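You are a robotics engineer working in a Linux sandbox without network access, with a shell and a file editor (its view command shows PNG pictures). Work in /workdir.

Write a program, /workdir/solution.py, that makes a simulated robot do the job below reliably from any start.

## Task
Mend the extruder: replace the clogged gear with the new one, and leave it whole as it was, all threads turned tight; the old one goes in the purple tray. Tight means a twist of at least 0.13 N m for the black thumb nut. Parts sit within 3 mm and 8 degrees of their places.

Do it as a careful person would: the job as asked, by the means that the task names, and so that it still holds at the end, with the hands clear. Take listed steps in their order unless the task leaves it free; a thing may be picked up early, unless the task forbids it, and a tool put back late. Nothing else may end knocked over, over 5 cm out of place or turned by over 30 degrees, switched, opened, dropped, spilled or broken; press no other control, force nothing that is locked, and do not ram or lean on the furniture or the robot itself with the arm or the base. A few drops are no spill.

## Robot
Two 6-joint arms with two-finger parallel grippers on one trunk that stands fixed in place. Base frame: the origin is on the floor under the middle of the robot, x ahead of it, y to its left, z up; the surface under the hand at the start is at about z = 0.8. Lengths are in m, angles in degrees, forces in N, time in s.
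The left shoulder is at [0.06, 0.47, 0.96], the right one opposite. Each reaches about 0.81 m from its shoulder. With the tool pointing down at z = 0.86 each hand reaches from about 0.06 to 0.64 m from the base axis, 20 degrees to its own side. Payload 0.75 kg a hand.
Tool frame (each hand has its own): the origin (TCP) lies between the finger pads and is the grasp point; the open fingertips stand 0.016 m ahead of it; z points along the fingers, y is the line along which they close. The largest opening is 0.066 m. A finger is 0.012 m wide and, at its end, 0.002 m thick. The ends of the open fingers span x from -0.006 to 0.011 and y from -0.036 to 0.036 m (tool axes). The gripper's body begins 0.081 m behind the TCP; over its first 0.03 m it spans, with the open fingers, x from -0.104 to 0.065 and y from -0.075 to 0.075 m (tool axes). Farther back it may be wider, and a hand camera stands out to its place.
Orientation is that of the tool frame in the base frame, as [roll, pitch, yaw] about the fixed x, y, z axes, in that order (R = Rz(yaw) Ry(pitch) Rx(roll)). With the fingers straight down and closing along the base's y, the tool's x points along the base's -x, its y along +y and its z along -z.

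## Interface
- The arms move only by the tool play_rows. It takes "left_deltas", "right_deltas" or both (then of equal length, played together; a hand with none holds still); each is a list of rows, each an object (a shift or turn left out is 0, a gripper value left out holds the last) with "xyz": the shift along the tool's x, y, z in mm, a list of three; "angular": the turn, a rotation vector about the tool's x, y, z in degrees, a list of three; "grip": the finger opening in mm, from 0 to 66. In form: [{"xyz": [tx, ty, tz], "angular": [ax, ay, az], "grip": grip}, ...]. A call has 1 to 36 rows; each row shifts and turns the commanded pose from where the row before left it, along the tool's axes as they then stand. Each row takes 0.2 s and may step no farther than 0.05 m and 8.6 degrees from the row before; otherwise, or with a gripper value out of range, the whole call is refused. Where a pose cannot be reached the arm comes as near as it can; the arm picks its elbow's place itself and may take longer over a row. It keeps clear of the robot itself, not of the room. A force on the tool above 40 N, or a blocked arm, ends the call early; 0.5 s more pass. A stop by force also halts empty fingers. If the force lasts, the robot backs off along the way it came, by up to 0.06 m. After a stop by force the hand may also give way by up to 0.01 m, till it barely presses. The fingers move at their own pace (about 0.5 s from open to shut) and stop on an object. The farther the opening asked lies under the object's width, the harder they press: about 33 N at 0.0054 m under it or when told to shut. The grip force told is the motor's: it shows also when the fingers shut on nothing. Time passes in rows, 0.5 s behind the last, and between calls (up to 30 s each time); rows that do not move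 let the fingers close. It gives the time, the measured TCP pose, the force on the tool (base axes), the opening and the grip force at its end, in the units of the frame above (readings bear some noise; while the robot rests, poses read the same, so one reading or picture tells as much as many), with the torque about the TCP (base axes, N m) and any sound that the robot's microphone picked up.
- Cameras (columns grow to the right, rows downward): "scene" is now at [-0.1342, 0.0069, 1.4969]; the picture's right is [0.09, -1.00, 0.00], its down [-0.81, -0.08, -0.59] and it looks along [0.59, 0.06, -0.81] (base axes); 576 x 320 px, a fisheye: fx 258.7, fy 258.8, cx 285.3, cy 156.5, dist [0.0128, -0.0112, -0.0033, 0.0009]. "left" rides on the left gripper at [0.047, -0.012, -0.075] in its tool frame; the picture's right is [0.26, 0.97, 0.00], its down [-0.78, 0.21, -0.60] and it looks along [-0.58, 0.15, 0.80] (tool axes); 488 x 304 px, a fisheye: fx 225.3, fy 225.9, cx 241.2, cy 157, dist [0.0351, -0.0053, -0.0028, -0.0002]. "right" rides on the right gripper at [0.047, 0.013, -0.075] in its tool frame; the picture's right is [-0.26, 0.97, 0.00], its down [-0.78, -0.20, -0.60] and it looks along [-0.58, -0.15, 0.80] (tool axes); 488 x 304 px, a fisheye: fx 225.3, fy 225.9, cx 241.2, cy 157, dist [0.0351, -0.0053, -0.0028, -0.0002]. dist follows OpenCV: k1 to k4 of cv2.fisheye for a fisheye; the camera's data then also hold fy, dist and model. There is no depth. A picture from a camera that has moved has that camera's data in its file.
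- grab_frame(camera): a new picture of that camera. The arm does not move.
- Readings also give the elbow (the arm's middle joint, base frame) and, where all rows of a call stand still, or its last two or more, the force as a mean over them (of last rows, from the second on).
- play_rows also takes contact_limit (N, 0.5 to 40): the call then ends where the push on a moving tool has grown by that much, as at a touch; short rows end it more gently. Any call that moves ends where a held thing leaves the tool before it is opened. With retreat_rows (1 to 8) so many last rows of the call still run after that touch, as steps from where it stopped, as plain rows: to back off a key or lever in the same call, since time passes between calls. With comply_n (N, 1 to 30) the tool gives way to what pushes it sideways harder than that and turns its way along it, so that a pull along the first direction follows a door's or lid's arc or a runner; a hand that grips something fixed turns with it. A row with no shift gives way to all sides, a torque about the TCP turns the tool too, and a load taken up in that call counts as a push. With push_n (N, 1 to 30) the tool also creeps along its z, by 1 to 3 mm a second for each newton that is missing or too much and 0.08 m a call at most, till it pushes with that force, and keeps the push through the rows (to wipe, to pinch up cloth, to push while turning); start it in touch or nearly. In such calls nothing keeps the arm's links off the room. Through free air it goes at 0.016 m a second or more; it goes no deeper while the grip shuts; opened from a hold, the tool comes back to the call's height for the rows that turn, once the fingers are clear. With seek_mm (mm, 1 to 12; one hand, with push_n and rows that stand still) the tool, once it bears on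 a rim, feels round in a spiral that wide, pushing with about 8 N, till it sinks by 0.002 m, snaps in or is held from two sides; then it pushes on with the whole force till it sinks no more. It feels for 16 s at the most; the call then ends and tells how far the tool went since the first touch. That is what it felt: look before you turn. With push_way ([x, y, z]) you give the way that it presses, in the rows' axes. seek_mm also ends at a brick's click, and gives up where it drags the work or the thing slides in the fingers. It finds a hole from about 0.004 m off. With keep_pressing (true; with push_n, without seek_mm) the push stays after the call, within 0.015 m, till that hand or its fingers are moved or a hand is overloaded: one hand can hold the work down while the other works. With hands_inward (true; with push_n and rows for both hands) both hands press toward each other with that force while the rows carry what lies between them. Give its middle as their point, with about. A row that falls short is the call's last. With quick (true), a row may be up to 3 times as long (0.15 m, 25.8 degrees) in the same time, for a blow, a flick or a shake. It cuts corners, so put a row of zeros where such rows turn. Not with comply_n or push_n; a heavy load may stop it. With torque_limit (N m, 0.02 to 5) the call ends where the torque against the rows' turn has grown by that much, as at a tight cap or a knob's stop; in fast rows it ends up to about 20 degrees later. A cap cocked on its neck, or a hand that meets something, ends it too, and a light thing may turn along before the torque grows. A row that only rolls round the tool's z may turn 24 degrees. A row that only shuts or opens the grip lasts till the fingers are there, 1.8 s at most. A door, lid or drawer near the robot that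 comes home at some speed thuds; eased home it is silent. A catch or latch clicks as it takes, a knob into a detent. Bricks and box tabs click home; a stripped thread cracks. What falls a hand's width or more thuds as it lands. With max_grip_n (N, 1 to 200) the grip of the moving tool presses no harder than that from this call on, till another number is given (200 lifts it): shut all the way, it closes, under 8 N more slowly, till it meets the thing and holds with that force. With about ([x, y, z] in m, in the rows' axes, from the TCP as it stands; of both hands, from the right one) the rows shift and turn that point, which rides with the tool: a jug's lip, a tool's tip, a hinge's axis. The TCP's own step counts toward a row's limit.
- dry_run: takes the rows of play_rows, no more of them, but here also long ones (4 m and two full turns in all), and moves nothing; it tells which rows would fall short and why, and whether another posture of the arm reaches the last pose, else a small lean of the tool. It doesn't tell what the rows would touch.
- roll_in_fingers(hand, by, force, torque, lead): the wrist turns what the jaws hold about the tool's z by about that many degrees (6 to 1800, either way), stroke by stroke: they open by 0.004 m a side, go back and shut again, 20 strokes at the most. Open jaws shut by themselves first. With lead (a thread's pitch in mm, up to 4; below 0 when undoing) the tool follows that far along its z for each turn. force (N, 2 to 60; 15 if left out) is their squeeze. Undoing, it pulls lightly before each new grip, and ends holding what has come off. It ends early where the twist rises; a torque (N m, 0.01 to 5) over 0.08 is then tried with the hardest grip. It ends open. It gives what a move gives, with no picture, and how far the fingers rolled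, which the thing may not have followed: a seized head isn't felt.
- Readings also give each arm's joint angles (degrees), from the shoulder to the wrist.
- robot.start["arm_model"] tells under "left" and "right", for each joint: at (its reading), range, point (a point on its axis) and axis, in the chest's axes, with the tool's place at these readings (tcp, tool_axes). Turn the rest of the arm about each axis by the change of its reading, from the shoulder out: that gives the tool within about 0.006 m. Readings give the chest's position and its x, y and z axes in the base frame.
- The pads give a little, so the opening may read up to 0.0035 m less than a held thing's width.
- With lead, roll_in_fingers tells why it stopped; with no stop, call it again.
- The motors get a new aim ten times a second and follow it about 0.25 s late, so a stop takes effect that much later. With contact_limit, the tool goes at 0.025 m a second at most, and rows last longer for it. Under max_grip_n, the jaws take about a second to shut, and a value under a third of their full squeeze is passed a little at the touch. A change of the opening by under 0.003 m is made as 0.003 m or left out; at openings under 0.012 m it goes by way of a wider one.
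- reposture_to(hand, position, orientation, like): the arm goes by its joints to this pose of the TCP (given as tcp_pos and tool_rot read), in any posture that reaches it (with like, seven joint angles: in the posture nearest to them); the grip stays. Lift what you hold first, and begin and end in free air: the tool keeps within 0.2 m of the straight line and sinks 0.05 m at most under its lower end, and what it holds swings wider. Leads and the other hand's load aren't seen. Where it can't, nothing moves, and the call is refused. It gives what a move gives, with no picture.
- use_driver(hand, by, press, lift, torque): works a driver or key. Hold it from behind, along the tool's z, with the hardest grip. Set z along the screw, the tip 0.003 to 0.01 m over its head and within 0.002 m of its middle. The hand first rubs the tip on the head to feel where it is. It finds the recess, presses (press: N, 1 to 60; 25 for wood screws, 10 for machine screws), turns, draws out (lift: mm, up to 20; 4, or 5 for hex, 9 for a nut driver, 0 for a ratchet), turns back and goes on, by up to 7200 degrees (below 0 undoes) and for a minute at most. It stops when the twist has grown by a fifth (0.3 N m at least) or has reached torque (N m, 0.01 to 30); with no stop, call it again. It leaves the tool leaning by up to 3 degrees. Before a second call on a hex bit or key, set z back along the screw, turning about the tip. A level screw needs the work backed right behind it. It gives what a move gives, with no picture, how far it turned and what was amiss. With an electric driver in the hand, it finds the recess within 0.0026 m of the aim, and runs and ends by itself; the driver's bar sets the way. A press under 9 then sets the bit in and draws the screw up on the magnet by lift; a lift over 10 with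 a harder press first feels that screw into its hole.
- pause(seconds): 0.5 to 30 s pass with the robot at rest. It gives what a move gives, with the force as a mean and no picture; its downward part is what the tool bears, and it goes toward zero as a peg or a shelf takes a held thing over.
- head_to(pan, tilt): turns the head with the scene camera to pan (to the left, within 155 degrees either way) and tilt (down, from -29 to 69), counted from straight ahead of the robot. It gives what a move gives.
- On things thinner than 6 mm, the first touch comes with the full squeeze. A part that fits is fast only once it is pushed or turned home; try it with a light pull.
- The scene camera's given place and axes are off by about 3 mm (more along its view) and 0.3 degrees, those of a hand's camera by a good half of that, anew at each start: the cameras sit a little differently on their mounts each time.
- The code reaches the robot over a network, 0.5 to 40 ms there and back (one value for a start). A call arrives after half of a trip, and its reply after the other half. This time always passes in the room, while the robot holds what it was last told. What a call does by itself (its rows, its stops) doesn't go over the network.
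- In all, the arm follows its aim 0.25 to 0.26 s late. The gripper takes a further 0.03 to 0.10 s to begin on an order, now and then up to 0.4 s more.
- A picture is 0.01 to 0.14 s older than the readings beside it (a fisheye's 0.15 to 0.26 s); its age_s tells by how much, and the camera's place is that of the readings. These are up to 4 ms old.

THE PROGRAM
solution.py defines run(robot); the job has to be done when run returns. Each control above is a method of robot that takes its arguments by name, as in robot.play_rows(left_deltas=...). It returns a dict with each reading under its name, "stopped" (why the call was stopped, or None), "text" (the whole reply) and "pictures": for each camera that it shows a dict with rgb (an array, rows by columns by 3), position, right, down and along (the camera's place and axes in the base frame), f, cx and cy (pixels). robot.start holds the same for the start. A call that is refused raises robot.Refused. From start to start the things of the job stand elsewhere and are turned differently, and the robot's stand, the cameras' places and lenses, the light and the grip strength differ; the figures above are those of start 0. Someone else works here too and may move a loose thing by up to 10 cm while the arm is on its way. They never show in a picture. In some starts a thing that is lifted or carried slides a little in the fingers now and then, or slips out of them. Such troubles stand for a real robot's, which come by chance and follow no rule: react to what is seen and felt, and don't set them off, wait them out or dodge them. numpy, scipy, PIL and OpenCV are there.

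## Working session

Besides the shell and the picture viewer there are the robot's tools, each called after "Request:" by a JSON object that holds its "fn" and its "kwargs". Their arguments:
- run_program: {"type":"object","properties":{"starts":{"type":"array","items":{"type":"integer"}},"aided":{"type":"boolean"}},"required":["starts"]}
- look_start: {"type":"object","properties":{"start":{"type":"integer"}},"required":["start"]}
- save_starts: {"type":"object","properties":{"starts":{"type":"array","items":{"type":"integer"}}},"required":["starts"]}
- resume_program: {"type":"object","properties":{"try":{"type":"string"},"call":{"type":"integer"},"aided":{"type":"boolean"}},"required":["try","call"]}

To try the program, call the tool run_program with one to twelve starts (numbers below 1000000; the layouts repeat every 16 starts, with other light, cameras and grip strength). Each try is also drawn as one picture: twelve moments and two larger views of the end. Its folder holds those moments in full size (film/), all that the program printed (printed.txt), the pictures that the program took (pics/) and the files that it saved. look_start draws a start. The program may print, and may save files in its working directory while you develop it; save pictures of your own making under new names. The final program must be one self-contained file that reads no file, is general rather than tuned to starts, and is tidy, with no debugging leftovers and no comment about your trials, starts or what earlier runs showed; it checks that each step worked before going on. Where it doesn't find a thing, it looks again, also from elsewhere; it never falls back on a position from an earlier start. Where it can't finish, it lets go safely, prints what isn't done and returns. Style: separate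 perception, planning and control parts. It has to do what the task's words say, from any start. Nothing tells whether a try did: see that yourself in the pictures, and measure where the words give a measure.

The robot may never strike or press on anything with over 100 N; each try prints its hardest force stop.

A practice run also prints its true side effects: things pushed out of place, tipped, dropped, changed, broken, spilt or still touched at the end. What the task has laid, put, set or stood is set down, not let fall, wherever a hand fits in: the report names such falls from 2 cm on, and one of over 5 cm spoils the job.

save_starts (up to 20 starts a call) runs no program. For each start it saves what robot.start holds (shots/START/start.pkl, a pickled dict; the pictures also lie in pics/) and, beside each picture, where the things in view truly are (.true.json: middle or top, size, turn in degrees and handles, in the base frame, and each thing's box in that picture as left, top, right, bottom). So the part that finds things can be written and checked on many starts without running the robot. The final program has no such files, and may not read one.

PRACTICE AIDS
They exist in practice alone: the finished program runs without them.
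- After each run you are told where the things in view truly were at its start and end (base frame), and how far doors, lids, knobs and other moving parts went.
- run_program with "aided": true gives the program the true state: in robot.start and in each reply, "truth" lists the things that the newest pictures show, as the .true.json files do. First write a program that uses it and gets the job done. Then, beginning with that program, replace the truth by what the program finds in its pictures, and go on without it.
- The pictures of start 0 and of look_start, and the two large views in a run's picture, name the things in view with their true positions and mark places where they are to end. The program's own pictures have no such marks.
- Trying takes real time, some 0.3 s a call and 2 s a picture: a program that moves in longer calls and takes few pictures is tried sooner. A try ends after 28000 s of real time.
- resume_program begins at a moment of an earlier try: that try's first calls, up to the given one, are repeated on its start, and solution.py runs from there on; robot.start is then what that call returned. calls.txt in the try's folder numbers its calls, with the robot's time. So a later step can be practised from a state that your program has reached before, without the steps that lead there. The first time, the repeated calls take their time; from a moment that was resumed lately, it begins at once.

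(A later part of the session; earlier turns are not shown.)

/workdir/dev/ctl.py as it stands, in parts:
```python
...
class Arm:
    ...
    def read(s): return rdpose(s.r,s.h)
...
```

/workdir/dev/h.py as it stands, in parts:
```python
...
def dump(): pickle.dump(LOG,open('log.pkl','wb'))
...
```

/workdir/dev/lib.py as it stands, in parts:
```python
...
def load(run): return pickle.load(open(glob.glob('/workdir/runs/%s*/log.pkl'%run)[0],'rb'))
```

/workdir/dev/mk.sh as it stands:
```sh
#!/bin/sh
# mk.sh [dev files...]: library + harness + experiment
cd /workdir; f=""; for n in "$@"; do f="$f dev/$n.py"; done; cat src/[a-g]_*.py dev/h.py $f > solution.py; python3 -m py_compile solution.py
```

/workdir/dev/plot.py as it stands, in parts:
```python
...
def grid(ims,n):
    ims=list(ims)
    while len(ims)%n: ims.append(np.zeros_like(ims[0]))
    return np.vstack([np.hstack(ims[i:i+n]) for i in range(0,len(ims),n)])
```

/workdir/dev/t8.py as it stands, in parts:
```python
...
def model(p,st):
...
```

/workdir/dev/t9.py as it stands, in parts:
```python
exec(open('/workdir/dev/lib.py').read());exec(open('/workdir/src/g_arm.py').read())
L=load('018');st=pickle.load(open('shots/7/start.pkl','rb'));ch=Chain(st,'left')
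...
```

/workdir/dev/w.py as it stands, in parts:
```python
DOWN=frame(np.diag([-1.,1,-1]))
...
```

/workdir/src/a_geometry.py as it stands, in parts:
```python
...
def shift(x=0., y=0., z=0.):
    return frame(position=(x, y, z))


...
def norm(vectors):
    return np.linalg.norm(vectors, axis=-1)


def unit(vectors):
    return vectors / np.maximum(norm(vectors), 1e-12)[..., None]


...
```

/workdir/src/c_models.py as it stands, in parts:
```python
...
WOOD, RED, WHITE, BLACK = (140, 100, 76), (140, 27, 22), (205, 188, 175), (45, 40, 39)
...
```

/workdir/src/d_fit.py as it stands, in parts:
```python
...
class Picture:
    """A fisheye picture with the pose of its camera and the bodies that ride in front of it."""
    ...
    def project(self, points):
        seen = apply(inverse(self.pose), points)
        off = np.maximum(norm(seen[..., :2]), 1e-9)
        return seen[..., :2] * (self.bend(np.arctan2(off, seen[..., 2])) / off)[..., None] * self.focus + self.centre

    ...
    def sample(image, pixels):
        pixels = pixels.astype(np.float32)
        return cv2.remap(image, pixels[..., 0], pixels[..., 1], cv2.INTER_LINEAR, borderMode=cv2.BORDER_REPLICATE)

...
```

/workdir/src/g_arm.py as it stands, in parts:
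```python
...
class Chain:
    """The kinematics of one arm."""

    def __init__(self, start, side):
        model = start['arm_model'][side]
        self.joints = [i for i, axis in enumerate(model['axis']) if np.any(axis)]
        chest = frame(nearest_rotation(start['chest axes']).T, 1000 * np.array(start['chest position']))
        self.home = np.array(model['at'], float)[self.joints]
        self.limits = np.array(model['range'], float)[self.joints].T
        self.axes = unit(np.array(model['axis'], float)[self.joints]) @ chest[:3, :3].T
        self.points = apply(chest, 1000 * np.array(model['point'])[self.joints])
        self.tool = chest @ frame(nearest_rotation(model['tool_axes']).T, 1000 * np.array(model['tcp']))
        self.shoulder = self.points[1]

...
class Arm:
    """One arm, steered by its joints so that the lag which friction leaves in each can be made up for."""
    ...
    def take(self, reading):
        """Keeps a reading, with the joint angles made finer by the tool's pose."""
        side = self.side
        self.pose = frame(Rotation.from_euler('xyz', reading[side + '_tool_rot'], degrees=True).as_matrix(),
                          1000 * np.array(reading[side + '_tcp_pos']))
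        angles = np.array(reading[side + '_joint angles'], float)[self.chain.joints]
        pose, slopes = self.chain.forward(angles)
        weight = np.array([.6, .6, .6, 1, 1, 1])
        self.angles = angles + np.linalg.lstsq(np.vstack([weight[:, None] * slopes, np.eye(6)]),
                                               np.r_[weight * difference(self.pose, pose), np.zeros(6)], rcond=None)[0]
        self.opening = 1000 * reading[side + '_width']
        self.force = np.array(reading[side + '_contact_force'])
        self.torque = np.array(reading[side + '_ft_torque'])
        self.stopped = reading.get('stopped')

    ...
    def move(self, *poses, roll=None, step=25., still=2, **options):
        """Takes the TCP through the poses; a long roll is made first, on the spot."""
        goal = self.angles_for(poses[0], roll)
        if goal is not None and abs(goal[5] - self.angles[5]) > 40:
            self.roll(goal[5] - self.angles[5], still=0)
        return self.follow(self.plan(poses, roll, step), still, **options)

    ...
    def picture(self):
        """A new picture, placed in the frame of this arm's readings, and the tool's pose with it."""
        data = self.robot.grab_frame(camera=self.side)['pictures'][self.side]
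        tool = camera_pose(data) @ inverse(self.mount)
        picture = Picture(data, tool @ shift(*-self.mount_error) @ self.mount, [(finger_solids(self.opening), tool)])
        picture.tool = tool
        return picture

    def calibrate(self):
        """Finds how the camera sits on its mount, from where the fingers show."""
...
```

View /workdir/dev/a.png

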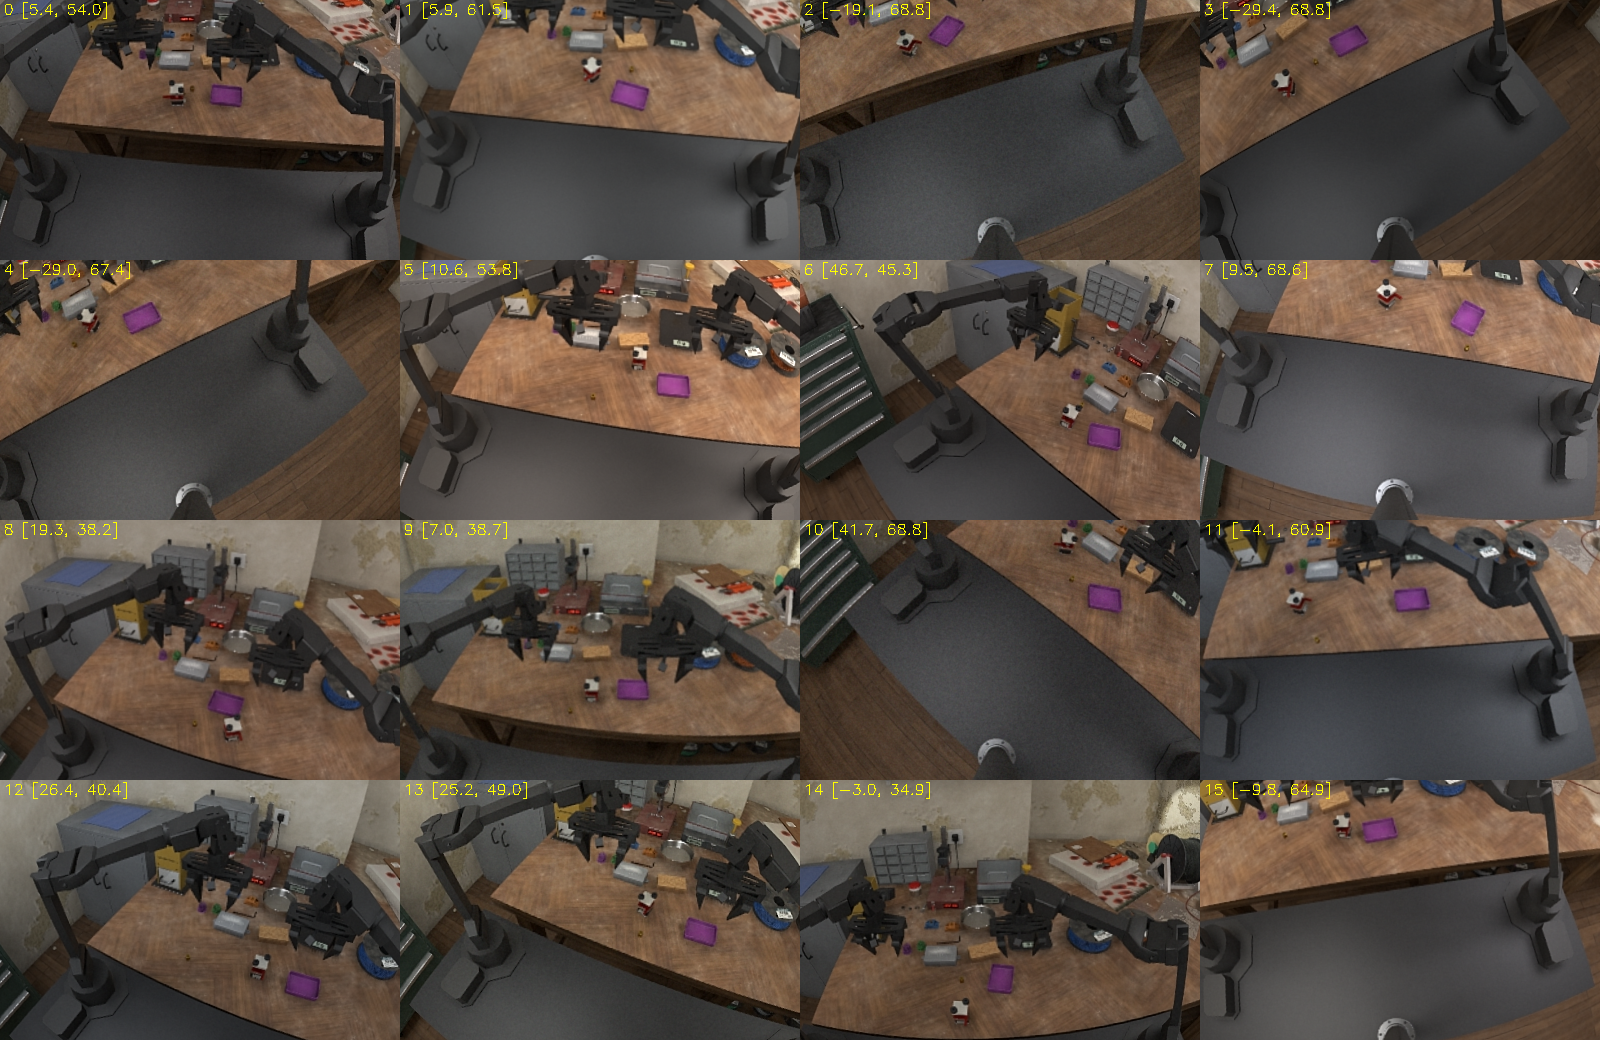

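```bash
cd /workdir && python3 - <<'E'
s=open('src/g_arm.py').read()
s=s.replace('''        self.home = np.array(model['at'], float)[self.joints]
        self.limits = np.array(model['range'], float)[self.joints].T
        self.axes = unit(np.array(model['axis'], float)[self.joints]) @ chest[:3, :3].T
''','''        self.sense = np.r_[np.ones(5), -np.sign(np.dot(model['axis'][-1], model['tool_axes'][2]))]
        self.home = self.sense * np.array(model['at'], float)[self.joints]
        self.limits = np.sort(self.sense * np.array(model['range'], float)[self.joints].T, 0)
        self.axes = self.sense[:, None] * unit(np.array(model['axis'], float)[self.joints]) @ chest[:3, :3].T
''').replace('''"""The kinematics of one arm."""''','''"""The kinematics of one arm; its last joint counts against the tool's z."""''')
s=s.replace("angles = np.array(reading[side + '_joint angles'], float)[self.chain.joints]","angles = self.chain.sense * np.array(reading[side + '_joint angles'], float)[self.chain.joints]")
open('src/g_arm.py','w').write(s)
E
cat > dev/e18.py <<'E'
@guarded
def run(robot):
    L=Arm(robot,'left');R=Arm(robot,'right');out=dict(start={k:v for k,v in robot.start.items() if k!='pictures'})
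    R.move(shift(310,-400,1080)@DOWN,roll=0,step=40,still=0);L.move(shift(310,400,1080)@DOWN,roll=0,step=40,still=0)
    a=robot.head_to(pan=3,tilt=52);out['head_pics']=list(a['pictures'])
    a=robot.grab_frame(camera='scene');out['scene']=a['pictures']['scene'];out['truth']=a['truth']
    L.calibrate();R.calibrate();out['mounts']=(L.mount_error,R.mount_error)
    T=DEV['truth'];c=1000*np.array(T['extruder cover'][0]['centre']);g=1000*np.array(T['new gear'][0]['centre'])
    for p,z in ((c,1010),(g,950)):
        d=p[:2]-L.chain.shoulder[:2];xy=L.chain.shoulder[:2]+unit(d)*min(norm(d),540)
        L.move(shift(*xy,1010)@DOWN,shift(*xy,z)@DOWN,roll=0,step=40,still=3);L.picture('h')
    pickle.dump(out,open('survey.pkl','wb'))
E
dev/mk.sh w e18
```

```text
(no output)
```

Request:
{"fn": "run_program", "kwargs": {"starts": [16,17,18,19,20,21,22,23], "aided": true}}

```text
start 16: the program ran to its end; ended at 12 s after 11 calls; force stops 0; side effects: none; picture: runs/025_start16/film.png
truly, at the start (base frame, m): extruder motor middle [0.426, 0.13, 0.839], turned -174.0 degrees; new gear middle [0.485, 0.076, 0.81], turned 22.0 degrees; extruder cover middle [0.427, 0.122, 0.869], turned -174.0 degrees; black thumb nut middle [0.441, 0.139, 0.88], turned -174.0 degrees; black thumb nut middle [0.413, 0.105, 0.88], turned -174.0 degrees; worn tray top [0.463, -0.047, 0.804], turned -92.0 degrees; purple tray middle [0.463, -0.047, 0.811], turned -92.0 degrees; grey printed cover middle [0.625, 0.16, 0.815], turned -90.0 degrees; purple misprint middle [0.66, 0.3, 0.818], turned -90.0 degrees; green misprint middle [0.68, 0.245, 0.817], turned -90.0 degrees; sanding block middle [0.64, 0.0, 0.815], turned -75.0 degrees; hex key middle [0.72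, 0.14, 0.802], turned -85.0 degrees
truly, at the end (base frame, m): extruder motor middle [0.426, 0.13, 0.839], turned -174.0 degrees; new gear middle [0.485, 0.076, 0.81], turned 22.0 degrees; extruder cover middle [0.427, 0.122, 0.869], turned -174.0 degrees; black thumb nut middle [0.441, 0.139, 0.88], turned -174.0 degrees; black thumb nut middle [0.413, 0.105, 0.88], turned -174.0 degrees; worn tray top [0.463, -0.047, 0.804], turned -92.0 degrees; purple tray middle [0.463, -0.047, 0.811], turned -92.0 degrees; grey printed cover middle [0.625, 0.16, 0.815], turned -90.0 degrees; sanding block middle [0.64, 0.0, 0.815], turned -75.0 degrees; hex key middle [0.72, 0.14, 0.802], turned -85.0 degrees; green misprint middle [0.68, 0.245, 0.817], turned -90.0 degrees; purple misprint middle [0.66, 0.3, 0.818], turned -90.0 degrees; steel parts dish middle [0.82, 0.02, 0.821], turned -90.0 degrees; blue printed mount middle [0.81, 0.22, 0.81], turned -90.0 degrees; kitchen scale tare button middle [0.664, -0.235, 0.819], slid to -0.0 (shut 0.0, open 0.002); kitchen scale middle [0.75, -0.18, 0.809], turned -90.0 degrees
truly, parts that move: kitchen scale tare button slides from 0 (shut) to 2 (open) mm: -0 at the start, -0 to -0 on the way, -0 at the end

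start 17: the program ran to its end; ended at 13 s after 12 calls; force stops 0; side effects: none; picture: runs/025_start17/film.png
truly, at the start (base frame, m): extruder motor middle [0.365, 0.079, 0.839], turned -131.0 degrees; new gear middle [0.417, -0.056, 0.81], turned -73.0 degrees; extruder cover middle [0.372, 0.073, 0.869], turned -131.0 degrees; black thumb nut middle [0.37, 0.095, 0.88], turned -131.0 degrees; black thumb nut middle [0.373, 0.051, 0.88], turned -131.0 degrees; worn tray top [0.311, -0.054, 0.804], turned 77.0 degrees; purple tray middle [0.311, -0.054, 0.811], turned 77.0 degrees; grey printed cover middle [0.525, 0.11, 0.815], turned -90.0 degrees; purple misprint middle [0.56, 0.25, 0.818], turned -90.0 degrees; green misprint middle [0.58, 0.195, 0.817], turned -90.0 degrees; hex key middle [0.62, 0.09, 0.802], turned -85.0 degrees; sanding block middle [0.54, -0.05, 0.815], turned -75.0 degrees; scrap mill crank middle [0.68, 0.413, 0.935], turned to 0.0 degrees (shut 0.0, open 360.0); orange printed mount middle [0.69, 0.08, 0.81], turned -90.0 degrees; blue printed mount middle [0.71, 0.17, 0.81], turned -90.0 degrees; scrap mill drawer middle [0.669, 0.44, 0.841], slid to 0.0 (shut 0.0, open 0.085)
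truly, at the end (base frame, m): extruder motor middle [0.365, 0.079, 0.839], turned -131.0 degrees; new gear middle [0.417, -0.056, 0.81], turned -73.0 degrees; extruder cover middle [0.372, 0.073, 0.869], turned -131.0 degrees; black thumb nut middle [0.37, 0.095, 0.88], turned -131.0 degrees; black thumb nut middle [0.373, 0.051, 0.88], turned -131.0 degrees; worn tray top [0.311, -0.054, 0.804], turned 77.0 degrees; purple tray middle [0.311, -0.054, 0.811], turned 77.0 degrees; grey printed cover middle [0.525, 0.11, 0.815], turned -90.0 degrees; sanding block middle [0.54, -0.05, 0.815], turned -75.0 degrees; hex key middle [0.62, 0.09, 0.802], turned -85.0 degrees; green misprint middle [0.58, 0.195, 0.817], turned -90.0 degrees; purple misprint middle [0.56, 0.25, 0.818], turned -90.0 degrees; orange printed mount middle [0.69, 0.08, 0.81], turned -90.0 degrees; kitchen scale tare button middle [0.564, -0.285, 0.819], slid to -0.0 (shut 0.0, open 0.002); steel parts dish middle [0.72, -0.03, 0.821], turned -90.0 degrees; blue pla filament spool middle [0.605, -0.49, 0.831], turned -70.0 degrees
truly, parts that move: scrap mill crank turns from 0 (shut) to 360 (open) degrees: 0 at the start, 0 to 0 on the way, 0 at the end; scrap mill drawer slides from 0 (shut) to 85 (open) mm: 0 at the start, 0 to 0 on the way, 0 at the end; kitchen scale tare button slides from 0 (shut) to 2 (open) mm: -0 at the start, -0 to -0 on the way, -0 at the end; brass insert of the blue mount slides from 0 (shut) to 10 (open) mm: 0 at the start, 0 to 0 on the way, 0 at the end

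start 18: the program crashed; ended at 7 s after 7 calls; force stops 0; side effects: none; picture: runs/025_start18/film.png
truly, at the start (base frame, m): extruder motor middle [0.399, 0.083, 0.839], turned -40.0 degrees; extruder cover middle [0.405, 0.089, 0.869], turned -40.0 degrees; black thumb nut middle [0.383, 0.087, 0.88], turned -40.0 degrees; worn tray top [0.439, -0.046, 0.804], turned -50.0 degrees; purple tray middle [0.439, -0.046, 0.811], turned -50.0 degrees; grey printed cover middle [0.625, 0.16, 0.815], turned -90.0 degrees; purple misprint middle [0.66, 0.3, 0.818], turned -90.0 degrees; sanding block middle [0.64, 0.0, 0.815], turned -75.0 degrees; green misprint middle [0.68, 0.245, 0.817], turned -90.0 degrees
truly, at the end (base frame, m): extruder motor middle [0.399, 0.083, 0.839], turned -40.0 degrees; extruder cover middle [0.405, 0.089, 0.869], turned -40.0 degrees; worn tray top [0.439, -0.046, 0.804], turned -50.0 degrees
Traceback (most recent call last):
  File "solution.py", line 631, in run
    try: f(Spy(robot))
         ~^^^^^^^^^^^^
  File "solution.py", line 690, in run
    T=DEV['truth'];c=1000*np.array(T['extruder cover'][0]['centre']);g=1000*np.array(T['new gear'][0]['centre'])
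                                                                                     ~^^^^^^^^^^^^
KeyError: 'new gear'

start 19: the program ran to its end; ended at 14 s after 12 calls; force stops 0; side effects: none; picture: runs/025_start19/film.png
truly, at the start (base frame, m): extruder motor middle [0.296, 0.091, 0.839], turned -114.0 degrees; new gear middle [0.351, -0.025, 0.81], turned 134.0 degrees; extruder cover middle [0.304, 0.087, 0.869], turned -114.0 degrees; black thumb nut middle [0.296, 0.107, 0.88], turned -114.0 degrees; black thumb nut middle [0.312, 0.067, 0.88], turned -114.0 degrees; worn tray top [0.37, -0.15, 0.804], turned -87.0 degrees; purple tray middle [0.37, -0.15, 0.811], turned -87.0 degrees; sanding block middle [0.54, 0.0, 0.815], turned -75.0 degrees; grey printed cover middle [0.525, 0.16, 0.815], turned -90.0 degrees; purple misprint middle [0.56, 0.3, 0.818], turned -90.0 degrees; green misprint middle [0.58, 0.245, 0.817], turned -90.0 degrees; hex key middle [0.62, 0.14, 0.802], turned -85.0 degrees
truly, at the end (base frame, m): extruder motor middle [0.296, 0.091, 0.839], turned -114.0 degrees; new gear middle [0.351, -0.025, 0.81], turned 134.0 degrees; extruder cover middle [0.304, 0.087, 0.869], turned -114.0 degrees; black thumb nut middle [0.296, 0.107, 0.88], turned -114.0 degrees; black thumb nut middle [0.312, 0.067, 0.88], turned -114.0 degrees; clogged gear middle [0.304, 0.087, 0.854], turned -114.0 degrees; worn tray top [0.37, -0.15, 0.804], turned -87.0 degrees; purple tray middle [0.37, -0.15, 0.811], turned -87.0 degrees; sanding block middle [0.54, 0.0, 0.815], turned -75.0 degrees; grey printed cover middle [0.525, 0.16, 0.815], turned -90.0 degrees; hex key middle [0.62, 0.14, 0.802], turned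 -85.0 degrees; kitchen scale tare button middle [0.564, -0.235, 0.819], slid to -0.0 (shut 0.0, open 0.002); green misprint middle [0.58, 0.245, 0.817], turned -90.0 degrees; kitchen scale middle [0.65, -0.18, 0.809], turned -90.0 degrees; blue pla filament spool middle [0.605, -0.44, 0.831], turned -70.0 degrees; purple misprint middle [0.56, 0.3, 0.818], turned -90.0 degrees
truly, parts that move: scrap mill crank turns from 0 (shut) to 360 (open) degrees: 0 at the start, 0 to 0 on the way, 0 at the end; scrap mill drawer slides from 0 (shut) to 85 (open) mm: 0 at the start, 0 to 0 on the way, 0 at the end; kitchen scale tare button slides from 0 (shut) to 2 (open) mm: -0 at the start, -0 to -0 on the way, -0 at the end

start 20: the program ran to its end; ended at 13 s after 12 calls; force stops 0; side effects: none; picture: runs/025_start20/film.png
truly, at the start (base frame, m): extruder motor middle [0.399, 0.047, 0.839], turned -133.0 degrees; new gear middle [0.372, 0.121, 0.81], turned 173.0 degrees; extruder cover middle [0.406, 0.041, 0.869], turned -133.0 degrees; black thumb nut middle [0.405, 0.063, 0.88], turned -133.0 degrees; worn tray top [0.346, -0.115, 0.804], turned -91.0 degrees; purple tray middle [0.346, -0.115, 0.811], turned -91.0 degrees; sanding block middle [0.54, -0.1, 0.815], turned -75.0 degrees; grey printed cover middle [0.525, 0.06, 0.815], turned -90.0 degrees; purple misprint middle [0.56, 0.2, 0.818], turned -90.0 degrees; green misprint middle [0.58, 0.145, 0.817], turned -90.0 degrees; hex key middle [0.62, 0.04, 0.802], turned -85.0 degrees; kitchen scale middle [0.65, -0.28, 0.809], turned -90.0 degrees; orange printed mount middle [0.69, 0.03, 0.81], turned -90.0 degrees; scrap mill crank middle [0.68, 0.363, 0.935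], turned to 0.0 degrees (shut 0.0, open 360.0); steel parts dish middle [0.72, -0.08, 0.821], turned -90.0 degrees; blue printed mount middle [0.71, 0.12, 0.81], turned -90.0 degrees
truly, at the end (base frame, m): extruder motor middle [0.399, 0.047, 0.839], turned -133.0 degrees; new gear middle [0.372, 0.121, 0.81], turned 173.0 degrees; extruder cover middle [0.406, 0.041, 0.869], turned -133.0 degrees; black thumb nut middle [0.405, 0.063, 0.88], turned -133.0 degrees; black thumb nut middle [0.407, 0.019, 0.88], turned -133.0 degrees; worn tray top [0.346, -0.115, 0.804], turned -91.0 degrees; grey printed cover middle [0.525, 0.06, 0.815], turned -90.0 degrees; purple misprint middle [0.56, 0.2, 0.818], turned -90.0 degrees; green misprint middle [0.58, 0.145, 0.817], turned -90.0 degrees; purple tray middle [0.346, -0.115, 0.811], turned -91.0 degrees; hex key middle [0.62, 0.04, 0.802], turned -85.0 degrees; sanding block middle [0.54, -0.1, 0.815], turned -75.0 degrees; brass insert of the orange mount middle [0.69, 0.03, 0.824], slid to 0.0 (shut 0.0, open 0.01); orange printed mount middle [0.69, 0.03, 0.81], turned -90.0 degrees; blue printed mount middle [0.71, 0.12, 0.81], turned -90.0 degrees; kitchen scale tare button middle [0.564, -0.335, 0.819], slid to -0.0 (shut 0.0, open 0.002)
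truly, parts that move: scrap mill crank turns from 0 (shut) to 360 (open) degrees: 0 at the start, 0 to 0 on the way, 0 at the end; scrap mill drawer slides from 0 (shut) to 85 (open) mm: 0 at the start, 0 to 0 on the way, 0 at the end; kitchen scale tare button slides from 0 (shut) to 2 (open) mm: -0 at the start, -0 to -0 on the way, -0 at the end; brass insert of the orange mount slides from 0 (shut) to 10 (open) mm: 0 at the start, 0 to 0 on the way, 0 at the end

start 21: the program ran to its end; ended at 14 s after 12 calls; force stops 0; side effects: none; picture: runs/025_start21/film.png
truly, at the start (base frame, m): extruder motor middle [0.428, -0.025, 0.839], turned -88.0 degrees; new gear middle [0.281, 0.102, 0.81], turned -8.0 degrees; extruder cover middle [0.437, -0.025, 0.869], turned -88.0 degrees; black thumb nut middle [0.421, -0.01, 0.88], turned -88.0 degrees; black thumb nut middle [0.453, -0.04, 0.88], turned -88.0 degrees; worn tray top [0.37, -0.15, 0.804], turned -87.0 degrees; purple tray middle [0.37, -0.15, 0.811], turned -87.0 degrees; kitchen scale tare button middle [0.564, -0.235, 0.819], slid to -0.0 (shut 0.0, open 0.002); sanding block middle [0.54, 0.0, 0.815], turned -75.0 degrees; grey printed cover middle [0.525, 0.16, 0.815], turned -90.0 degrees; kitchen scale middle [0.65, -0.18, 0.809], turned -90.0 degrees; green misprint middle [0.58, 0.245, 0.817], turned -90.0 degrees; hex key middle [0.62, 0.14, 0.802], turned -85.0 degrees; purple misprint middle [0.56, 0.3, 0.818], turned -90.0 degrees
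truly, at the end (base frame, m): extruder motor middle [0.428, -0.025, 0.839], turned -88.0 degrees; new gear middle [0.281, 0.102, 0.81], turned -8.0 degrees; extruder cover middle [0.437, -0.025, 0.869], turned -88.0 degrees; black thumb nut middle [0.421, -0.01, 0.88], turned -88.0 degrees; black thumb nut middle [0.453, -0.04, 0.88], turned -88.0 degrees; worn tray top [0.37, -0.15, 0.804], turned -87.0 degrees; grey printed cover middle [0.525, 0.16, 0.815], turned -90.0 degrees; purple tray middle [0.37, -0.15, 0.811], turned -87.0 degrees; sanding block middle [0.54, 0.0, 0.815], turned -75.0 degrees; green misprint middle [0.58, 0.245, 0.817], turned -90.0 degrees; hex key middle [0.62, 0.14, 0.802], turned -85.0 degrees; purple misprint middle [0.56, 0.3, 0.818], turned -90.0 degrees; blue pla filament spool middle [0.605, -0.44, 0.831], turned -70.0 degrees; kitchen scale tare button middle [0.564, -0.235, 0.819], slid to -0.0 (shut 0.0, open 0.002); orange printed mount middle [0.69, 0.13, 0.81], turned -90.0 degrees
truly, parts that move: kitchen scale tare button slides from 0 (shut) to 2 (open) mm: -0 at the start, -0 to -0 on the way, -0 at the end; scrap mill drawer slides from 0 (shut) to 85 (open) mm: 0 at the start, 0 to 0 on the way, 0 at the end; scrap mill crank turns from 0 (shut) to 360 (open) degrees: 0 at the start, 0 to 0 on the way, 0 at the end; brass insert of the orange mount slides from 0 (shut) to 10 (open) mm: 0 at the start, 0 to 0 on the way, 0 at the end

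start 22: the program crashed; ended at 4 s after 6 calls; force stops 0; side effects: none; picture: runs/025_start22/film.png
truly, at the start (base frame, m): extruder motor middle [0.343, 0.238, 0.839], turned -79.0 degrees; extruder cover middle [0.352, 0.24, 0.869], turned -79.0 degrees; black thumb nut middle [0.333, 0.252, 0.88], turned -79.0 degrees; black thumb nut middle [0.37, 0.228, 0.88], turned -79.0 degrees; worn tray top [0.392, 0.113, 0.804], turned 120.0 degrees; blue pla filament spool middle [0.605, -0.39, 0.831], turned -70.0 degrees; orange petg filament spool middle [0.605, -0.615, 0.831], turned -120.0 degrees; purple misprint middle [0.56, 0.35, 0.818], turned -90.0 degrees; grey printed cover middle [0.525, 0.21, 0.815], turned -90.0 degrees; green misprint middle [0.58, 0.295, 0.817], turned -90.0 degrees; purple tray middle [0.392, 0.113, 0.811], turned 120.0 degrees; scrap mill crank middle [0.68, 0.513, 0.935], turned to 0.0 degrees (shut 0.0, open 360.0); scrap mill drawer middle [0.669, 0.54, 0.841], slid to 0.0 (shut 0.0, open 0.085)
truly, at the end (base frame, m): extruder motor middle [0.343, 0.238, 0.839], turned -79.0 degrees; extruder cover middle [0.352, 0.24, 0.869], turned -79.0 degrees; black thumb nut middle [0.333, 0.252, 0.88], turned -79.0 degrees; worn tray top [0.392, 0.113, 0.804], turned 120.0 degrees; purple misprint middle [0.56, 0.35, 0.818], turned -90.0 degrees; blue pla filament spool middle [0.605, -0.39, 0.831], turned -70.0 degrees; grey printed cover middle [0.525, 0.21, 0.815], turned -90.0 degrees; green misprint middle [0.58, 0.295, 0.817], turned -90.0 degrees; purple tray middle [0.392, 0.113, 0.811], turned 120.0 degrees; scrap mill crank middle [0.68, 0.513, 0.935], turned to 0.0 degrees (shut 0.0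, open 360.0); orange petg filament spool middle [0.605, -0.615, 0.831], turned -120.0 degrees
truly, parts that move: scrap mill crank turns from 0 (shut) to 360 (open) degrees: 0 at the start, 0 to 0 on the way, 0 at the end; scrap mill drawer slides from 0 (shut) to 85 (open) mm: 0 at the start, 0 to 0 on the way, 0 at the end
Traceback (most recent call last):
  File "solution.py", line 631, in run
    try: f(Spy(robot))
         ~^^^^^^^^^^^^
  File "solution.py", line 690, in run
    T=DEV['truth'];c=1000*np.array(T['extruder cover'][0]['centre']);g=1000*np.array(T['new gear'][0]['centre'])
                                                                                     ~^^^^^^^^^^^^
KeyError: 'new gear'

start 23: the program ran to its end; ended at 13 s after 12 calls; force stops 0; side effects: none; picture: runs/025_start23/film.png
truly, at the start (base frame, m): extruder motor middle [0.354, 0.109, 0.839], turned -31.0 degrees; new gear middle [0.233, -0.148, 0.81], turned -144.0 degrees; extruder cover middle [0.358, 0.117, 0.869], turned -31.0 degrees; black thumb nut middle [0.337, 0.111, 0.88], turned -31.0 degrees; black thumb nut middle [0.38, 0.122, 0.88], turned -31.0 degrees; worn tray top [0.343, -0.149, 0.804], turned 158.0 degrees; purple tray middle [0.343, -0.149, 0.811], turned 158.0 degrees; sanding block middle [0.54, -0.1, 0.815], turned -75.0 degrees; grey printed cover middle [0.525, 0.06, 0.815], turned -90.0 degrees; hex key middle [0.62, 0.04, 0.802], turned -85.0 degrees; purple misprint middle [0.56, 0.2, 0.818], turned -90.0 degrees; kitchen scale tare button middle [0.564, -0.335, 0.819], slid to -0.0 (shut 0.0, open 0.002); green misprint middle [0.58, 0.145, 0.817], turned -90.0 degrees; kitchen scale middle [0.65, -0.28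, 0.809], turned -90.0 degrees; orange printed mount middle [0.69, 0.03, 0.81], turned -90.0 degrees; steel parts dish middle [0.72, -0.08, 0.821], turned -90.0 degrees
truly, at the end (base frame, m): extruder motor middle [0.354, 0.109, 0.839], turned -31.0 degrees; new gear middle [0.233, -0.148, 0.81], turned -144.0 degrees; extruder cover middle [0.358, 0.117, 0.869], turned -31.0 degrees; black thumb nut middle [0.337, 0.111, 0.88], turned -31.0 degrees; black thumb nut middle [0.38, 0.122, 0.88], turned -31.0 degrees; clogged gear middle [0.358, 0.117, 0.854], turned -31.0 degrees; worn tray top [0.343, -0.149, 0.804], turned 158.0 degrees; purple tray middle [0.343, -0.149, 0.811], turned 158.0 degrees; grey printed cover middle [0.525, 0.06, 0.815], turned -90.0 degrees; sanding block middle [0.54, -0.1, 0.815], turned -75.0 degrees; kitchen scale tare button middle [0.564, -0.335, 0.819], slid to -0.0 (shut 0.0, open 0.002); blue pla filament spool middle [0.605, -0.54, 0.831], turned -70.0 degrees; hex key middle [0.62, 0.04, 0.802], turned -85.0 degrees; green misprint middle [0.58, 0.145, 0.817], turned -90.0 degrees
truly, parts that move: kitchen scale tare button slides from 0 (shut) to 2 (open) mm: -0 at the start, -0 to -0 on the way, -0 at the end; scrap mill crank turns from 0 (shut) to 360 (open) degrees: 0 at the start, 0 to 0 on the way, 0 at the end; scrap mill drawer slides from 0 (shut) to 85 (open) mm: 0 at the start, 0 to 0 on the way, 0 at the end
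```

```bash
cd /workdir && cat > dev/t13.py <<'E'
exec(open('/workdir/dev/lib.py').read())
ims=[]
for n in (16,17,19,20,21,23):
    s=pickle.load(open('runs/025_start%d/survey.pkl'%n,'rb'));p=Picture(s['scene']);print(n,s['head_pics'],s['mounts'],p.pose[:3,3])
    xs,ys=np.meshgrid(np.arange(620,140,-2.),np.arange(500,-300,-2.),indexing='ij');px=p.project(np.stack([xs,ys,0*xs+800],-1));im=Picture.sample(p.rgb,px)
    w=np.median(im[(xs>330)&(xs<480)],0);print('  wood',w);d=np.log(im+8)-np.log(w+8)
    f=np.stack([128+120*d.mean(-1),128+250*(d[...,0]-d[...,1]),128+250*(d[...,1]-d[...,2])],-1)
    ims.append(np.vstack([(im*(WOOD/w)*1.2).clip(0,255)[:,:,::-1],f.clip(0,255)[:,:,::-1]]).astype(np.uint8))
    L=load('025_start%d'%n)
cv2.imwrite('dev/a.png',cv2.resize(grid(ims,3),None,fx=1.2,fy=1.2))
E
python3 dev/t13.py
```

```text
16 [] (array([0.34, 1.99, 1.61]), array([-1.  ,  0.11, -0.22])) [-132.     4.1 1499.4]
  wood [108.84  84.48  69.72]
17 [] (array([-1.44, -2.22,  1.02]), array([ 0.84, -1.15, -0.01])) [-132.     3.9 1499.4]
  wood [137.19 106.46  79.39]
19 [] (array([ 0.17, -0.56,  0.02]), array([-1.22, -0.41,  1.61])) [-131.9    4.  1499.6]
  wood [118.66  90.47  70.32]
20 [] (array([-3.63, -1.52,  2.91]), array([ 1.01, -0.6 ,  1.59])) [-131.9    4.  1499.6]
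  wood [107.96  81.73  62.88]
21 [] (array([-1.09,  1.38,  2.29]), array([-1.63,  0.88,  1.6 ])) [-132.     4.  1499.5]
  wood [103.93  77.68  57.91]
23 [] (array([-1.81, -1.38,  0.26]), array([-0.66, -0.5 ,  3.  ])) [-131.9    3.9 1499.6]
  wood [118.26  84.51  60.41]
```

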